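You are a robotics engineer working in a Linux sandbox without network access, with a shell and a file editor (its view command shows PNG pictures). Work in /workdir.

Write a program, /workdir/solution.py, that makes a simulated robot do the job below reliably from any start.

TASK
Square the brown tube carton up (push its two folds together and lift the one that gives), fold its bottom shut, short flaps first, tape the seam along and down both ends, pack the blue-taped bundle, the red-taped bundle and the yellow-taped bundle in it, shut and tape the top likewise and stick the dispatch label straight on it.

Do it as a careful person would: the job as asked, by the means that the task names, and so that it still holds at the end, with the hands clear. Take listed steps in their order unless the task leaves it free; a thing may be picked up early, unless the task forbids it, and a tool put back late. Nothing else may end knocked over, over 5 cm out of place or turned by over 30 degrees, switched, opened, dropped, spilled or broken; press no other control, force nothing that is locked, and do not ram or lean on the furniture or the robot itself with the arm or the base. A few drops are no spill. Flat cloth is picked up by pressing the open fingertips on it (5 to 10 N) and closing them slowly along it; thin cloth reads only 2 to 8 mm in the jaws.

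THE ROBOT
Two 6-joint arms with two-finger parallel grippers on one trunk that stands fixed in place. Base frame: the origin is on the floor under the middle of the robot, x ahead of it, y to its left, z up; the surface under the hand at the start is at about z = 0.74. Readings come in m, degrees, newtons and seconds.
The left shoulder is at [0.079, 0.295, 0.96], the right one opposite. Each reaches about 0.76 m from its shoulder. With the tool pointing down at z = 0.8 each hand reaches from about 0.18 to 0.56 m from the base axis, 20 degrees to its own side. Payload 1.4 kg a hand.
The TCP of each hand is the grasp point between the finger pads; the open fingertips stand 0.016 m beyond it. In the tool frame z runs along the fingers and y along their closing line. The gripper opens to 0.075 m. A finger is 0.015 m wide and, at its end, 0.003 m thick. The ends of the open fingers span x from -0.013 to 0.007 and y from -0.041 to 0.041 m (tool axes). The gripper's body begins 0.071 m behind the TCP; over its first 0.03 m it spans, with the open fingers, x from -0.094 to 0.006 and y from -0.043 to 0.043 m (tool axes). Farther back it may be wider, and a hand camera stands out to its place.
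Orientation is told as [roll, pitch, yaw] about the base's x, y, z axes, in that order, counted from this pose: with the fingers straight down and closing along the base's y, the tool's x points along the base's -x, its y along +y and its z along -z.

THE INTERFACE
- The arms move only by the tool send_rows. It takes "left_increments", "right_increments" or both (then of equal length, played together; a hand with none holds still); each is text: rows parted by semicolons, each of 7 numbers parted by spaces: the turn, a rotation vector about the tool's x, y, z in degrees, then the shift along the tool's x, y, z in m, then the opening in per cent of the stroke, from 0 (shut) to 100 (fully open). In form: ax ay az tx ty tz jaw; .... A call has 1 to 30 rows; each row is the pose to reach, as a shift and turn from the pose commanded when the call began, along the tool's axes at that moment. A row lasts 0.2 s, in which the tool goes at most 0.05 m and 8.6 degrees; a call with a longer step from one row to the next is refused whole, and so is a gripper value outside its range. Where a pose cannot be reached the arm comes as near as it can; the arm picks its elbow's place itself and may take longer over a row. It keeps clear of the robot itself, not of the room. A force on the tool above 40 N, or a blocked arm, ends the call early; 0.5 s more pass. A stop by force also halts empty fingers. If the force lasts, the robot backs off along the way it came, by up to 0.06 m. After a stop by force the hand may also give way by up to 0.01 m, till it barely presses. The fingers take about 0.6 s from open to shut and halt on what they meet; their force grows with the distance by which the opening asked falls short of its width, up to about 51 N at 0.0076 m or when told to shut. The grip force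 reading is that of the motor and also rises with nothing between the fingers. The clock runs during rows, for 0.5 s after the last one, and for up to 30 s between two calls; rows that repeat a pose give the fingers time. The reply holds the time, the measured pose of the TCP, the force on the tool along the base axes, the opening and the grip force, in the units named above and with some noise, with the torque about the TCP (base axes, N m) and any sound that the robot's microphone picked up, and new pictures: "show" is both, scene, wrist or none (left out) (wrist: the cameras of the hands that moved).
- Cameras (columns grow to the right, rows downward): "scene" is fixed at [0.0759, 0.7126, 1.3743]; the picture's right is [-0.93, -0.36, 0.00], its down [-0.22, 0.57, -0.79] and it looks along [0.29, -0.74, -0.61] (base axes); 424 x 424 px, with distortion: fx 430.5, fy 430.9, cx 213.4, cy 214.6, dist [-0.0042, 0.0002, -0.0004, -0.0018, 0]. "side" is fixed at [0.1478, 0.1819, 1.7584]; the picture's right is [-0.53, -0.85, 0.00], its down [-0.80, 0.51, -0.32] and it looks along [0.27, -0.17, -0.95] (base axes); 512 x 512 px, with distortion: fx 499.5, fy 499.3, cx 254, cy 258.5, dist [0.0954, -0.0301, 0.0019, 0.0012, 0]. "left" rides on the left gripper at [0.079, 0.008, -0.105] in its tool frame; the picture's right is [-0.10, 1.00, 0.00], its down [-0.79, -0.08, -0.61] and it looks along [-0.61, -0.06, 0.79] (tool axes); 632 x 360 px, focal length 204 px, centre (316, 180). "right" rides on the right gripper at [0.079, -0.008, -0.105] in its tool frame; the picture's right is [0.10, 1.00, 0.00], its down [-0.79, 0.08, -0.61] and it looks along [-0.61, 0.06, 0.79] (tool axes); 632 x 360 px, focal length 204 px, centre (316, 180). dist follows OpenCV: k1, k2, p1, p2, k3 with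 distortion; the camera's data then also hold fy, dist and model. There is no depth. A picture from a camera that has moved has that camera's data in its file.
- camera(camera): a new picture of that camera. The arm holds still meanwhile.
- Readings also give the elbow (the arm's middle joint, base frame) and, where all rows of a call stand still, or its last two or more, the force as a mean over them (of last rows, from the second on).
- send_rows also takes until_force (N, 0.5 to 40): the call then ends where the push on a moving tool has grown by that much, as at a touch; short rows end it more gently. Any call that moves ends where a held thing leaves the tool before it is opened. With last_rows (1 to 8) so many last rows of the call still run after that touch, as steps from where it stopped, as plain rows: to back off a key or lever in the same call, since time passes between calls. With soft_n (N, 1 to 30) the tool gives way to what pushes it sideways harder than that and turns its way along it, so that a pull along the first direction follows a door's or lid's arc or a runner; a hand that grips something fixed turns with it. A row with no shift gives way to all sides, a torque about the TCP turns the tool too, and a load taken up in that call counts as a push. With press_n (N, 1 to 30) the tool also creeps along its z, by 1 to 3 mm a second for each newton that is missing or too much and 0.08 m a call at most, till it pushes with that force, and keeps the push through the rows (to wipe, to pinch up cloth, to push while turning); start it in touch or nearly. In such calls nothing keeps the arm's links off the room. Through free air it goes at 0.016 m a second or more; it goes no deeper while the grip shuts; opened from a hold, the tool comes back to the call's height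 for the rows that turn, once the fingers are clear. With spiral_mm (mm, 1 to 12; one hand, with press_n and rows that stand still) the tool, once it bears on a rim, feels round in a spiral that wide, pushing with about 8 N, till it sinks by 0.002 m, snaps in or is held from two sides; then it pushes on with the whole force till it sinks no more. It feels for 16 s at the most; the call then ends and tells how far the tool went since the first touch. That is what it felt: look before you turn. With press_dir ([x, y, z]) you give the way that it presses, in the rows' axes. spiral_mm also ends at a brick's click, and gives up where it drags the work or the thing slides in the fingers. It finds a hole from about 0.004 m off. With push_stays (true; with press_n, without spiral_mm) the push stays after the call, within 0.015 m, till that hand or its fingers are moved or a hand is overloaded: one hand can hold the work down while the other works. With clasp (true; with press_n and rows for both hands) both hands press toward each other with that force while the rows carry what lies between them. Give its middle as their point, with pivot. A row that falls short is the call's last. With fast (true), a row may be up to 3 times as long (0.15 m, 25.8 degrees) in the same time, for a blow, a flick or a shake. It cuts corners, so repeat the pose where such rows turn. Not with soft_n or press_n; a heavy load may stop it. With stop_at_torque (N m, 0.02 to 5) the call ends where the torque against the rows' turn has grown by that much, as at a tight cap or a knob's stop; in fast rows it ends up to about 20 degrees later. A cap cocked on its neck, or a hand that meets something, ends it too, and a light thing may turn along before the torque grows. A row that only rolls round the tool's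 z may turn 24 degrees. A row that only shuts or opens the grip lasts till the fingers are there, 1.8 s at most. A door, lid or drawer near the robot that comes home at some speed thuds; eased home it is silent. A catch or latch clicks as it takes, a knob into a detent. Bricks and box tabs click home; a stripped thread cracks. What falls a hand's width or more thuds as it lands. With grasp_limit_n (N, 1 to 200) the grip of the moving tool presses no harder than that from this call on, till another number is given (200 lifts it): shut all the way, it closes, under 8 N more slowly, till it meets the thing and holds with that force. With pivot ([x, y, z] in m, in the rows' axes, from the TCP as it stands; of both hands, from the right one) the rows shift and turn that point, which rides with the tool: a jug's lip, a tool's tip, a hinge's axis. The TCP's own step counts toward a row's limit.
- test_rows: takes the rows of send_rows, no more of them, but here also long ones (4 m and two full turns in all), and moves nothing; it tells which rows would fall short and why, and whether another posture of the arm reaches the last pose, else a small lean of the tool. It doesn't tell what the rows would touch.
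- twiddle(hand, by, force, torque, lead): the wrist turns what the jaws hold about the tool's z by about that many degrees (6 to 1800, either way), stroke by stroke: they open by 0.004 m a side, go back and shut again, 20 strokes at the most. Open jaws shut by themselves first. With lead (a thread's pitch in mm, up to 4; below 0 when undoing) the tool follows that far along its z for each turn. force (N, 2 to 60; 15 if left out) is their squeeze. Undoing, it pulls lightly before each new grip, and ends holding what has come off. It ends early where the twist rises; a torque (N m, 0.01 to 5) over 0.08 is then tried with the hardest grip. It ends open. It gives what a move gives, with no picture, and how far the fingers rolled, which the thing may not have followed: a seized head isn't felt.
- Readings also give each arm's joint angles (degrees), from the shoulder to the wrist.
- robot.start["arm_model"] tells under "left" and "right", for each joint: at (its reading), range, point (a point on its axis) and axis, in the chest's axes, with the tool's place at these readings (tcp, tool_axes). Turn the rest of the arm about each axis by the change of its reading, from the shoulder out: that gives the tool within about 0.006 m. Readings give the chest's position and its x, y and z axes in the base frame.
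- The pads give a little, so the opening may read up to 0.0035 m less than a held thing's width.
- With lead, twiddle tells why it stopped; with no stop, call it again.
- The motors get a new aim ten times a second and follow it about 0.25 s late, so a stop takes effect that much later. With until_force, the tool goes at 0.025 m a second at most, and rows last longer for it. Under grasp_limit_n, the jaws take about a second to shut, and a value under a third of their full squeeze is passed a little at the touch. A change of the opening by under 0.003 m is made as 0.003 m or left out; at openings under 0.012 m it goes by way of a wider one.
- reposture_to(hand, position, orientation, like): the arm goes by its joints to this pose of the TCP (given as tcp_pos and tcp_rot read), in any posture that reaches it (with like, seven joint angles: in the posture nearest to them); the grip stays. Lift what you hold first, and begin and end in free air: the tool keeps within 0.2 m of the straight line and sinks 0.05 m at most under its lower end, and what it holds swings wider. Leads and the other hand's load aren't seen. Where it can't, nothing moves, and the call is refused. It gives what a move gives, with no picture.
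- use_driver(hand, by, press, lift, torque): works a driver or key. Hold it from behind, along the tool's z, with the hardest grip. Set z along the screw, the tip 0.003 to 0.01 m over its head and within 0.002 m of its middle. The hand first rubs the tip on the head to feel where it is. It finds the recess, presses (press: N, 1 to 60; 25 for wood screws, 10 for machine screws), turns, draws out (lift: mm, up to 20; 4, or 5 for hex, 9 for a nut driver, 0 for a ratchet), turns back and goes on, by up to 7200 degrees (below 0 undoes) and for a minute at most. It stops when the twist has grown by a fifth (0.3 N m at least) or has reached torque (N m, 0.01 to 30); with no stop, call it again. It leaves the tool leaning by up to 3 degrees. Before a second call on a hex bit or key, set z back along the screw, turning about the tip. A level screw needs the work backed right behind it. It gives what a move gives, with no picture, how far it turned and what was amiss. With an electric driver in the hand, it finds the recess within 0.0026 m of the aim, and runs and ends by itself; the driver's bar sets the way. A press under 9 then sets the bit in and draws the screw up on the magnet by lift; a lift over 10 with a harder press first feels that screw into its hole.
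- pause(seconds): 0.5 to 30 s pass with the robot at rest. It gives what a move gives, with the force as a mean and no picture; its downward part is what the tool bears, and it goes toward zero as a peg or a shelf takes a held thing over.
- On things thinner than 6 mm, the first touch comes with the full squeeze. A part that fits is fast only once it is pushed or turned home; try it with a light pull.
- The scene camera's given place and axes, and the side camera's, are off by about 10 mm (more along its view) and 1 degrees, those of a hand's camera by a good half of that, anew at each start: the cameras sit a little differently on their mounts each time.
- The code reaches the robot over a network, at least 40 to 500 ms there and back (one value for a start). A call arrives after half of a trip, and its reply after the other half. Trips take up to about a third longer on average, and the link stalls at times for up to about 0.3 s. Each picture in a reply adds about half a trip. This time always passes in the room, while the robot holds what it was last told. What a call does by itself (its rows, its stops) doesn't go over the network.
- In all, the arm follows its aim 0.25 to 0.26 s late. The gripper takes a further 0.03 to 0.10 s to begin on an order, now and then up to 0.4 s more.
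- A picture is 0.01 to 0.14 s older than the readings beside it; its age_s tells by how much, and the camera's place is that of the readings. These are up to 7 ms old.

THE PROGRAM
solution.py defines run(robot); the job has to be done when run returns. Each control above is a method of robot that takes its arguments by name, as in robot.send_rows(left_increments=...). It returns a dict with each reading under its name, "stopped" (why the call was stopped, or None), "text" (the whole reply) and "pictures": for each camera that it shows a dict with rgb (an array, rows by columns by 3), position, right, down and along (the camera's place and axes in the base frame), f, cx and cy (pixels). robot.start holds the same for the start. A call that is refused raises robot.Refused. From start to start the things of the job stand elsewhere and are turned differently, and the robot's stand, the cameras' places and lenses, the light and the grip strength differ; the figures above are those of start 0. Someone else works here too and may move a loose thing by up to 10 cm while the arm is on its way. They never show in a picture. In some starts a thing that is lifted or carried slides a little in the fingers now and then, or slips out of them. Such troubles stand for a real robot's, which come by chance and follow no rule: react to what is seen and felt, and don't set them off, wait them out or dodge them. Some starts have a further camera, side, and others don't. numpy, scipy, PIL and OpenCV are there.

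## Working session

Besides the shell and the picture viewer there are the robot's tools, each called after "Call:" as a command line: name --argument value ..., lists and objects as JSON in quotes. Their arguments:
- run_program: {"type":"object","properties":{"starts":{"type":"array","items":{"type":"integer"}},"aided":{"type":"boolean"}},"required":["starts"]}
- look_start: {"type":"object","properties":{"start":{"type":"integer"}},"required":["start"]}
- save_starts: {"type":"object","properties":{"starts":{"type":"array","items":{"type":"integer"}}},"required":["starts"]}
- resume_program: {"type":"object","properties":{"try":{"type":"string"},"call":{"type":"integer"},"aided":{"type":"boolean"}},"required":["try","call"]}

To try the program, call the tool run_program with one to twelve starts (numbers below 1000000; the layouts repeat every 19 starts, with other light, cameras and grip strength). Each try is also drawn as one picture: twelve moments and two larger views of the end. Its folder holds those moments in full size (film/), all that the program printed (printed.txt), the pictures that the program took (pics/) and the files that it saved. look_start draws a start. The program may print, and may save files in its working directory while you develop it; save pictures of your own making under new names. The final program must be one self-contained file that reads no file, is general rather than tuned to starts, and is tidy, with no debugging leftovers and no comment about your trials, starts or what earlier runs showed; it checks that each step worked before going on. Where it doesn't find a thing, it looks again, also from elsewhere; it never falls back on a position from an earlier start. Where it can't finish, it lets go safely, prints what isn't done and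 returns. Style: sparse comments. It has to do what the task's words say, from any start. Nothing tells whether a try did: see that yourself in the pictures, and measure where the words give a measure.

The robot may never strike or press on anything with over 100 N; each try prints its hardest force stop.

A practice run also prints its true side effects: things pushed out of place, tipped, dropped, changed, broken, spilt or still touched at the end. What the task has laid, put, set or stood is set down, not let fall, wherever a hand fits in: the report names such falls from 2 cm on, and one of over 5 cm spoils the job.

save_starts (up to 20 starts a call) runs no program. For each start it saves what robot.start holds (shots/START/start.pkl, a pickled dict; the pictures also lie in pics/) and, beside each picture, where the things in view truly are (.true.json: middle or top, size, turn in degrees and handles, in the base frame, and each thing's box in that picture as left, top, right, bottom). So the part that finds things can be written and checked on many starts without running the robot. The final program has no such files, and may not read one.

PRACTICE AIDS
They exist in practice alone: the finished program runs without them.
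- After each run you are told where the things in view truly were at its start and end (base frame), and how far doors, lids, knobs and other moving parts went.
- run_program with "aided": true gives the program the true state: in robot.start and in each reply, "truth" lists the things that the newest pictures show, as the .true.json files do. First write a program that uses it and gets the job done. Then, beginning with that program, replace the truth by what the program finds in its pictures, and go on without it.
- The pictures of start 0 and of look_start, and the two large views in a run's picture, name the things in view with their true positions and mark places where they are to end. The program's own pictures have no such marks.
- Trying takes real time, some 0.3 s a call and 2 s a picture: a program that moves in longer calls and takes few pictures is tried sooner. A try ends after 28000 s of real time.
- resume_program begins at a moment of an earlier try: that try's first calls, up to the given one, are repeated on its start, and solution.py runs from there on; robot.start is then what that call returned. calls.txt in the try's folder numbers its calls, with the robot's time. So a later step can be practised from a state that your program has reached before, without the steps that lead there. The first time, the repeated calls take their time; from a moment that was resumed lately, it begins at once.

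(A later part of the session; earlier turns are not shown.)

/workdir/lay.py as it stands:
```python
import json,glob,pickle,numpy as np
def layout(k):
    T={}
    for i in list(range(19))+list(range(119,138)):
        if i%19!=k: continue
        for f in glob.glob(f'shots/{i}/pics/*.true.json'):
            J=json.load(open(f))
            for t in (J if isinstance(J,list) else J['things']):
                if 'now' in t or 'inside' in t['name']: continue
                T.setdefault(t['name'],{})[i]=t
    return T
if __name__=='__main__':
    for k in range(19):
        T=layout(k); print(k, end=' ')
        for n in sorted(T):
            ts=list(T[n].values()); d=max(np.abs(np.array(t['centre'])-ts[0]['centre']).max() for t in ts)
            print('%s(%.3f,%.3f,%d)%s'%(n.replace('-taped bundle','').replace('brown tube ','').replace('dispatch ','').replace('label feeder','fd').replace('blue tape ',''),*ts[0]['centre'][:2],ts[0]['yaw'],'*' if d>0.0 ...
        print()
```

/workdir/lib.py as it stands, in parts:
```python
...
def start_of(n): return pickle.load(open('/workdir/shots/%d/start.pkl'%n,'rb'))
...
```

```bash
cd /workdir && cat src/40*.py
```

```text
# ---------------------------------------------------------------- sight

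CARD_COLOUR = vec(166, 136, 98)
TINTS = {
    "card": lambda r, g, b, s: np.minimum((r - b) / s - 0.055, 0.33 - (r - b) / s) / 0.06,
    "white": lambda r, g, b, s: np.minimum((b - 125) / 50, (0.09 - np.abs(r - b) / s) / 0.03),
    "orange": lambda r, g, b, s: np.minimum((r - b) / s - 0.22, (r - g) / s - 0.085) / 0.05,
    "red": lambda r, g, b, s: np.minimum((r - g) / s - 0.15, 0.11 - (g - b) / s) / 0.06,
    "yellow": lambda r, g, b, s: np.minimum((g - b) / s - 0.14, 0.15 - (r - g) / s) / 0.05,
    "blue": lambda r, g, b, s: ((b - r) / s - 0.13) / 0.08,
}


def slab(pose, low, high):
    return pose @ np.array([(x, y, z) for x in (low[0], high[0]) for y in (low[1], high[1]) for z in (low[2], high[2])])


def drum(pose, radius, low, high, sides=20):
    turns = np.arange(sides) * 360 / sides
    return pose @ np.vstack([vec(radius * cos(turns), radius * sin(turns), z) for z in (low, high)])


def gripper_solids(width):
    """The gripper as its own camera sees it, in tool axes."""
    finger = np.array([(0.007, -0.002, 0.017), (-0.01, -0.002, 0.017), (0.007, 0.004, 0.017), (0.006, 0.013, -0.02),
                       (0.006, -0.002, -0.07), (0.006, 0.024, -0.058), (0.006, 0.02, -0.072), (-0.055, -0.002, -0.052)])
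    return [(finger + vec(0, width / 2, 0)) * vec(1, side, 1) for side in (1, -1)] + [
        slab(Pose(), (-0.09, -0.046, -0.12), (0.007, 0.046, -0.063))]


def pick(image, spots, outside=0.0):
    spots = np.float32(spots)
    return cv2.remap(image, spots[..., 0], spots[..., 1], cv2.INTER_LINEAR, borderValue=outside)


class View:
    """A picture, the place of its camera, and what hides things in it."""

    def __init__(self, camera, picture, readings, widths):
        self.camera, self.raw, self.readings, self.widths = camera, picture["rgb"], readings, widths
        u, _, v = np.linalg.svd(np.column_stack([picture["right"], picture["down"], picture["along"]]))
        self.pose = self.given = Pose(picture["position"], u @ v)
        self.mount = readings[camera].inv() @ self.given if camera in HANDS else None
        self.focal = vec(picture["f"], picture.get("fy", picture["f"]))
        self.centre = vec(picture["cx"], picture["cy"]) - 0.5
        self.dist = picture.get("dist")
        self.size = self.raw.shape[:2]

    def develop(self, gain, balls, boxes, solids):
        self.rgb, self.tints = np.float32(self.raw * gain), {}
        rows, columns = np.mgrid[1.5:self.size[0]:4, 1.5:self.size[1]:4]
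        rays = unit(vec((columns - self.centre[0]) / self.focal[0], (rows - self.centre[1]) / self.focal[1], 1)) @ self.pose.R.T
        offsets = balls[:, :3] - self.pose.p
        along = rays @ offsets.T
        front = np.where((along > 0) & (norm(offsets) ** 2 - along ** 2 < balls[:, 3] ** 2), along, 9).min(-1)
        for box in boxes:
            front = np.minimum(front, box.hit(self.pose.p, rays))
        front[self.paint(solids, 4) > 0] = 0
        self.front = cv2.erode(np.float32(front), np.ones((3, 3), np.uint8))

    def project(self, points, pose=None):
        pose = pose or self.pose
        local = (points - pose.p) @ pose.R
        xy = local[..., :2] / np.maximum(local[..., 2:], 0.005)
        if self.dist is not None:
            k1, k2, p1, p2, k3 = self.dist
            x, y = xy[..., 0], xy[..., 1]
            r = np.minimum(x * x + y * y, 0.7)
            grow = 1 + r * (k1 + r * (k2 + r * k3))
            xy = vec(x * grow + 2 * p1 * x * y + p2 * (r + 2 * x * x), y * grow + p1 * (r + 2 * y * y) + 2 * p2 * x * y)
        return xy * self.focal + self.centre

    def depth(self, points):
        return (points - self.pose.p) @ self.pose.R[:, 2]

    def sees(self, points):
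        spots = self.project(points)
        inside = ((spots > 3) & (spots < vec(*self.size[::-1]) - 4)).all(-1) & (self.depth(points) > 0.02)
        cells = np.where(inside[..., None], spots // 4, 0).astype(int)
        return inside & (norm(points - self.pose.p) < self.front[cells[..., 1], cells[..., 0]] + 0.01)

    def paint(self, solids, shrink=1):
        mask = np.zeros([math.ceil((n - (shrink - 1) / 2) / shrink) for n in self.size], np.uint8)
        for solid in solids:
            depth = self.depth(solid) - 0.01
            if (depth < 0).any():
                cuts = [a + (b - a) * da / (da - db) for a, da in zip(solid, depth) for b, db in zip(solid, depth) if da > 0 > db]
                solid = np.array([*solid[depth > 0], *cuts])
            if len(solid):
                spots = (self.project(solid) + 0.5) / shrink - 0.5
                cv2.fillConvexPoly(mask, cv2.convexHull(np.int32(spots * 16)), 1, shift=4)
        return mask

    def tint(self, colour):
        """For each pixel, how surely it has that colour."""
        if colour not in self.tints:
            r, g, b = np.moveaxis(cv2.GaussianBlur(self.rgb, (0, 0), 0.7), -1, 0)
            self.tints[colour] = np.float32(np.clip(TINTS.get(colour, colour)(r, g, b, r + g + b + 30), 0, 1))
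        return self.tints[colour]


def evidence(views, colour, points):
    """For an array of points, from -1 to 1: how surely the cameras see that colour there."""
    total = weights = 0
    for view in views:
        rays = points - view.pose.p
        weight = view.sees(points) * np.abs(rays[..., 2]) / norm(rays) ** 3
        total = total + weight * (2 * pick(view.tint(colour), view.project(points)) - 1)
        weights = weights + weight
    return total / (weights + 0.05)


CELL = 0.005
PLAN = vec(*np.meshgrid(np.arange(0, 1.0, CELL), np.arange(-0.85, 0.85, CELL), indexing="ij"), 0)


def find(views, probes, yaws, allowed=True):
    """The place on the table, and its score, where some probes (colour, x, y, z, weight) fit best."""
    pad, (rows, columns) = 80, PLAN.shape[:2]
    maps = {key: np.pad(np.float32(evidence(views, key[0], PLAN + UP * (TABLE + key[1]))), pad)
            for key in {(colour, z) for colour, _, _, z, _ in probes}}
    best = (-np.inf, None)
    for yaw in yaws:
        total = np.where(allowed, np.zeros((rows, columns), np.float32), -np.inf)
        for colour, x, y, z, weight in probes:
            i, j = np.round(rz(yaw)[:2, :2] @ (x, y) / CELL).astype(int) + pad
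            total += weight * maps[colour, z][i:i + rows, j:j + columns]
        total = cv2.blur(np.maximum(total, -1000), (3, 3))
        if total.max() > best[0]:
            best = total.max(), (*PLAN[np.unravel_index(total.argmax(), total.shape)][:2], yaw)
    return np.array(best[1]), best[0] / sum(abs(probe[4]) for probe in probes)


def outline(view, solids, step=4.0):
    """Points on the outline of some convex solids: two corners, the share between them, and the outward normal."""
    first, found = 0, []
    for solid in solids:
        spots = view.project(solid)
        if (view.depth(solid) > 0.02).all():
            hull = cv2.convexHull(np.float32(spots), returnPoints=False).ravel()
            for i, j in zip(hull, np.roll(hull, -1)):
                along = spots[j] - spots[i]
                length = math.hypot(*along)
                count = min(int(length / step + 0.6), 100)
                found += [(first + i, first + j, (k + 0.5) / count, along[1] / length, -along[0] / length) for k in range(count)]
        first += len(solid)
    found = np.array(found).reshape(-1, 5)
    if not len(found):
        return found
    points = between(np.vstack(solids), found)
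    covered = pick(view.paint(solids), (view.project(points) + 2.5 * found[:, 3:])[None])[0] > 0
    return found[view.sees(points) & ~covered]


def between(corners, samples):
    a, b = corners[samples[:, 0].astype(int)], corners[samples[:, 1].astype(int)]
    return a + samples[:, 2:3] * (b - a)


def seek(view, colour, spots, normals, reach):
    """How far along each normal the colour ends, and how clearly."""
    t = np.arange(-reach - 3, reach + 3.01, 0.5)
    profile = pick(view.tint(colour), spots[:, None] + t[:, None] * normals[:, None], np.nan)
    side = 6 if reach > 5 else 4
    step = np.nan_to_num(cv2.filter2D(profile, -1, np.float32([[1] * side + [0] + [-1] * side]) / side)[:, 6:-6])
    best = (step * (1 - 0.3 * (t[6:-6] / reach) ** 2)).argmax(1)
    shift, clear = t[6:-6][best], step[np.arange(len(best)), best]
    t = np.arange(-2.5, 2.51, 0.5)
    colours = pick(view.rgb, spots[:, None] + (shift[:, None] + t)[..., None] * normals[:, None])
    inner, outer = colours[:, :2].mean(1), colours[:, -2:].mean(1)
    share = np.einsum("ntc,nc->nt", colours - outer[:, None], inner - outer) / (((inner - outer) ** 2).sum(1)[:, None] + 1)
    return shift + 0.5 * (np.clip(share, 0, 1).sum(1) - len(t) / 2), clear


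def adjust(model, start, spread, views, reaches=(16, 8, 4, 3), cameras=None, usual=None):
    """Fits a model's outlines to pictures. model(values) gives (colour, solids) pairs, cameras(values) the views' poses."""
    spread = np.array(spread, float)
    start, x = (np.array(start, float), np.zeros(len(start))) if usual is None else (usual, (start - usual) / spread)
    poses_at = lambda x: cameras(start + x * spread) if cameras else [view.pose for view in views]
    for reach in reaches:
        marks, tried = [], np.zeros(len(views))
        shapes = model(start + x * spread)
        for k, (view, pose) in enumerate(zip(views, poses_at(x))):
            view.pose = pose
            for n, (colour, solids) in enumerate(shapes):
                samples = outline(view, solids)
                if len(samples):
                    spots = view.project(between(np.vstack(solids), samples))
                    shift, clear = seek(view, colour, spots, samples[:, 3:], reach)
                    marks.append((k, n, samples[clear > 0.4], ((spots * samples[:, 3:]).sum(1) + shift)[clear > 0.4]))
                    tried[k] += len(samples)

        def misses(x):
            corners, poses = [np.vstack(solids) for _, solids in model(start + x * spread)], poses_at(x)
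            return np.concatenate([np.zeros(0)] + [(views[k].project(between(corners[n], samples), poses[k]) * samples[:, 3:]).sum(1)
                                                   - edge for k, n, samples, edge in marks])

        miss = misses(x)
        slope = np.column_stack([(misses(x + d) - miss) / 0.001 for d in 0.001 * np.eye(len(x))])
        change = np.zeros(len(x))
        for scale in np.geomspace(reach, max(reach / 6, 1.0), 8):
            weight = 1 / (1 + ((miss + slope @ change) / scale) ** 2) ** 2 / (3 * scale) ** 2
            normal = slope.T @ (slope * weight[:, None]) + np.eye(len(x))
            change = -np.linalg.solve(normal, slope.T @ (weight * miss) + x)
        x = x + change
    owners = np.array([k for k, _, samples, _ in marks for _ in samples], int)
    matched = np.bincount(owners[np.abs(misses(x)) < 2.5], minlength=len(views))
    return SimpleNamespace(values=start + x * spread, doubt=np.sqrt(np.diag(np.linalg.inv(normal))) * spread,
                           matched=matched.sum(), share=matched.sum() / max(tried.sum(), 1), shares=(matched + 3) / (tried + 4))


def overlap(views, colour, solids):
    """How much more of a model's silhouette lies on its colour than off it."""
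    total = 0.0
    for view in views:
        shown = view.front > norm(np.vstack(solids).mean(0) - view.pose.p)
        total += ((2 * view.tint(colour)[1::4, 1::4][:len(shown), :shown.shape[1]] - 1) * shown * view.paint(solids, 4)).sum()
    return total
```

```bash
cd /workdir && python3 lay.py; ls v | head -50; ls runs | tail -20
```

```text
0 blue(0.341,0.131,-95) carton(0.345,-0.054,-101) label(0.518,-0.234,-88) fd(0.543,-0.233,-88) leaflet(0.652,0.084,-92) red(0.407,0.256,-101) yellow(0.415,0.342,91) 
1 gun(0.393,-0.548,5) blue(0.366,0.041,-94) carton(0.331,-0.141,-77) label(0.587,-0.348,-93) fd(0.613,-0.349,-93) red(0.408,0.126,-92) yellow(0.420,0.266,133) 
2 ball bearing(0.045,0.450,-180) gun(0.393,-0.598,5) blue(0.552,-0.115,7) carton(0.389,-0.238,-90) label(0.560,-0.427,-106) fd(0.585,-0.434,-106) red(0.377,0.029,-84) yellow(0.332,0.158,-116) 
3 blue(0.378,0.347,-43) carton(0.482,0.205,-42) label(0.759,0.217,-45) leaflet(0.601,0.538,-47) red(0.323,0.437,-38) yellow(0.235,0.526,-31) 
4 gun(0.443,-0.398,5) blue(0.445,0.186,-94) carton(0.343,-0.011,-71) label(0.705,-0.185,-101) red(0.477,0.265,-89) yellow(0.498,0.382,109) 
5 gun(0.493,-0.498,5) blue(0.435,0.068,86) carton(0.460,-0.090,-90) label(0.685,-0.300,-90) leaflet(0.000,0.799,0) red(0.426,0.141,-94) yellow(0.574,0.281,-51) 
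6 gun(0.393,-0.548,5) blue(0.542,-0.088,177) carton(0.383,-0.091,-94) label(0.641,-0.356,-113) fd(0.665,-0.366,-113) red(0.422,0.100,-81) yellow(0.454,0.200,86) 
7 gun(0.493,-0.498,5) blue(0.547,0.083,-86) carton(0.505,-0.138,-95) label(0.714,-0.306,-117) nylon parts holder(0.072,0.542,180) red(0.535,0.157,-92) slotted rotor(0.072,0.614,0) yellow(0.539,0.310,20) 
8 gun(0.343,-0.398,5) blue(0.514,0.013,179) carton(0.302,0.017,-69) label(0.572,-0.189,-111) leaflet(0.674,0.110,-90) red(0.318,0.242,-58) yellow(0.358,0.366,-95) 
9 gun(0.343,-0.598,5) blue(0.388,-0.020,-97) carton(0.253,-0.202,-90) label(0.524,-0.435,-92) fd(0.550,-0.436,-92) leaflet(0.648,-0.123,-91) red(0.380,0.065,-90) yellow(0.444,0.207,140) 
10 blue(0.360,0.103,-88) carton(0.321,-0.119,-99) label(0.517,-0.321,-99) fd(0.542,-0.325,-99) leaflet(0.610,-0.017,-92) red(0.380,0.165,-90) yellow(0.323,0.317,-22) 
11 blue(0.343,0.336,-46) carton(0.424,0.156,-45) label(0.732,0.166,-45) leaflet(0.611,0.483,-45) red(0.293,0.385,-45) yellow(0.220,0.469,139) 
12 blue(0.517,-0.104,-2) carton(0.259,-0.168,-91) label(0.500,-0.422,-91) fd(0.526,-0.422,-91) leaflet(0.664,-0.102,-92) red(0.270,0.018,76) yellow(0.457,0.207,-115) 
13 gun(0.343,-0.598,5) blue(0.354,0.005,-93) carton(0.278,-0.198,-98) label(0.520,-0.439,-74) fd(0.545,-0.432,-74) leaflet(0.650,-0.122,-94) red(0.380,0.065,-90) yellow(0.433,0.158,-77) 
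14 blue(0.398,0.022,-91) carton(0.292,-0.147,-76) label(0.584,-0.354,-87) fd(0.610,-0.352,-87) leaflet(0.651,0.032,-90) red(0.347,0.113,-91) yellow(0.364,0.231,-56) 
15 ball bearing(0.145,0.550,180) blue(0.570,0.088,103) carton(0.432,-0.115,-73) label(0.679,-0.331,-97) red(0.530,0.165,-90) yellow(0.440,0.263,-94) 
16 ball bearing(0.145,0.430,180)* blue(0.507,0.038,95) carton(0.417,-0.134,-90) label(0.654,-0.363,-109) red(0.532,0.106,-89) yellow(0.550,0.195,77) 
17 blue(0.376,0.097,-97) carton(0.360,-0.090,-90) label(0.585,-0.300,-90) red(0.348,0.184,96) yellow(0.426,0.324,135) 
18 gun(0.343,-0.548,5) blue(0.498,0.016,1) carton(0.362,-0.190,-74) label(0.605,-0.357,-72) fd(0.630,-0.349,-72) red(0.367,0.262,-99) yellow(0.265,0.121,-70) 
a.png
a.txt
b.png
b.txt
c.png
layouts.png
m.png
n.png
074_start5
075_start5
076_start5
077_start5
078_start5
079_start5
080_start5
081_start5
082_start5
083_start5
084_start5
085_start5
086_start0
086_start6
088_start3
089_start5
090_start5
091_start7
092_start3
092_start9
```

View /workdir/v/layouts.png

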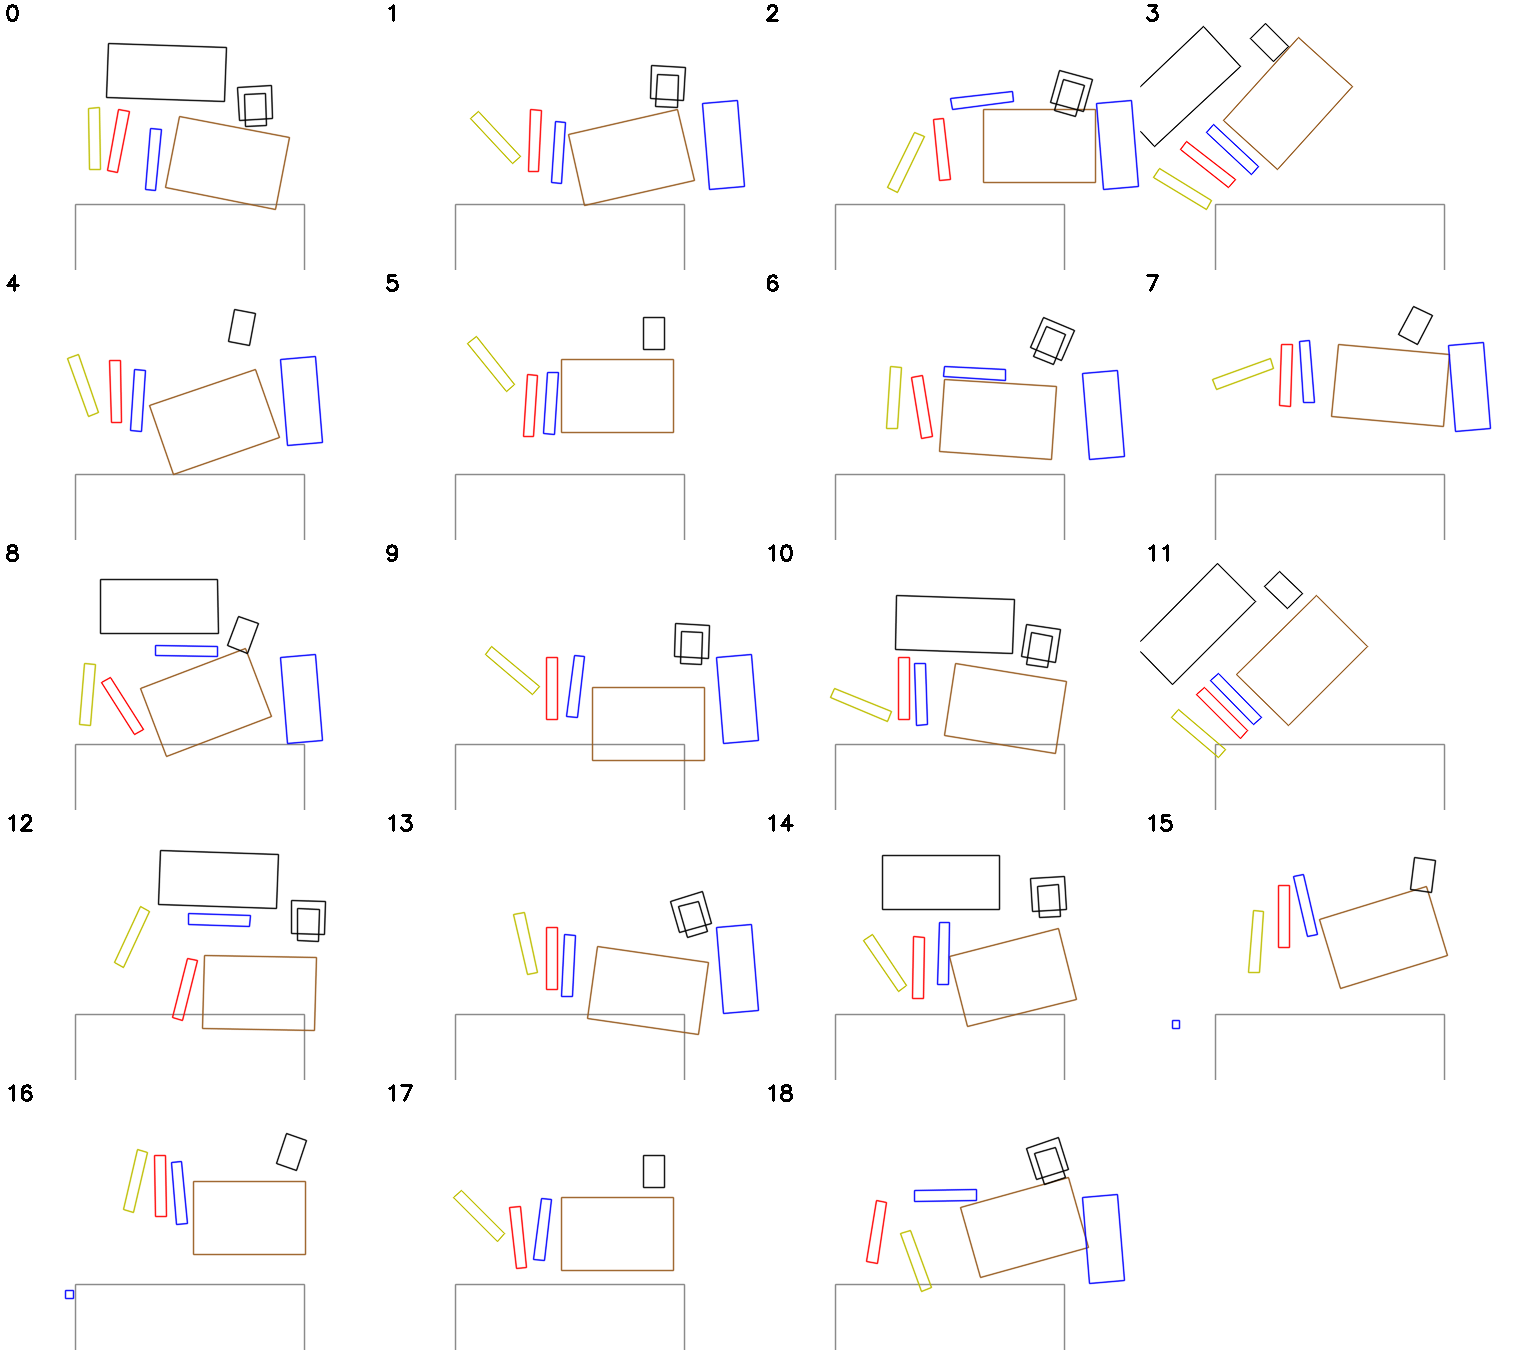

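```bash
cd /workdir && ls shots/9/pics shots/12/pics && python3 -c "
from lib import *
ims=[]
for k in (9,12,10,5,2,11):
    s=start_of(k)
    for c in ('left','side' if 'side' in s['pictures'] else 'scene'):
        im=s['pictures'][c]['rgb'][...,::-1].copy()
        im=cv2.resize(im,None,fx=360/im.shape[0],fy=360/im.shape[0]); cv2.putText(im,str(k),(5,25),0,0.8,(0,0,255),2); ims.append(im)
rows=[np.hstack(ims[i:i+4]) for i in range(0,12,4)]
cv2.imwrite('v/m.png',cv2.resize(np.vstack(rows),None,fx=0.8,fy=0.8,interpolation=cv2.INTER_AREA))
"
```

```text
shots/12/pics:
000_left.json
000_left.png
000_left.true.json
000_right.json
000_right.png
000_right.true.json
000_scene.json
000_scene.png
000_scene.true.json
000_side.json
000_side.png
000_side.true.json

shots/9/pics:
000_left.json
000_left.png
000_left.true.json
000_right.json
000_right.png
000_right.true.json
000_scene.json
000_scene.png
000_scene.true.json
000_side.json
000_side.png
000_side.true.json
```

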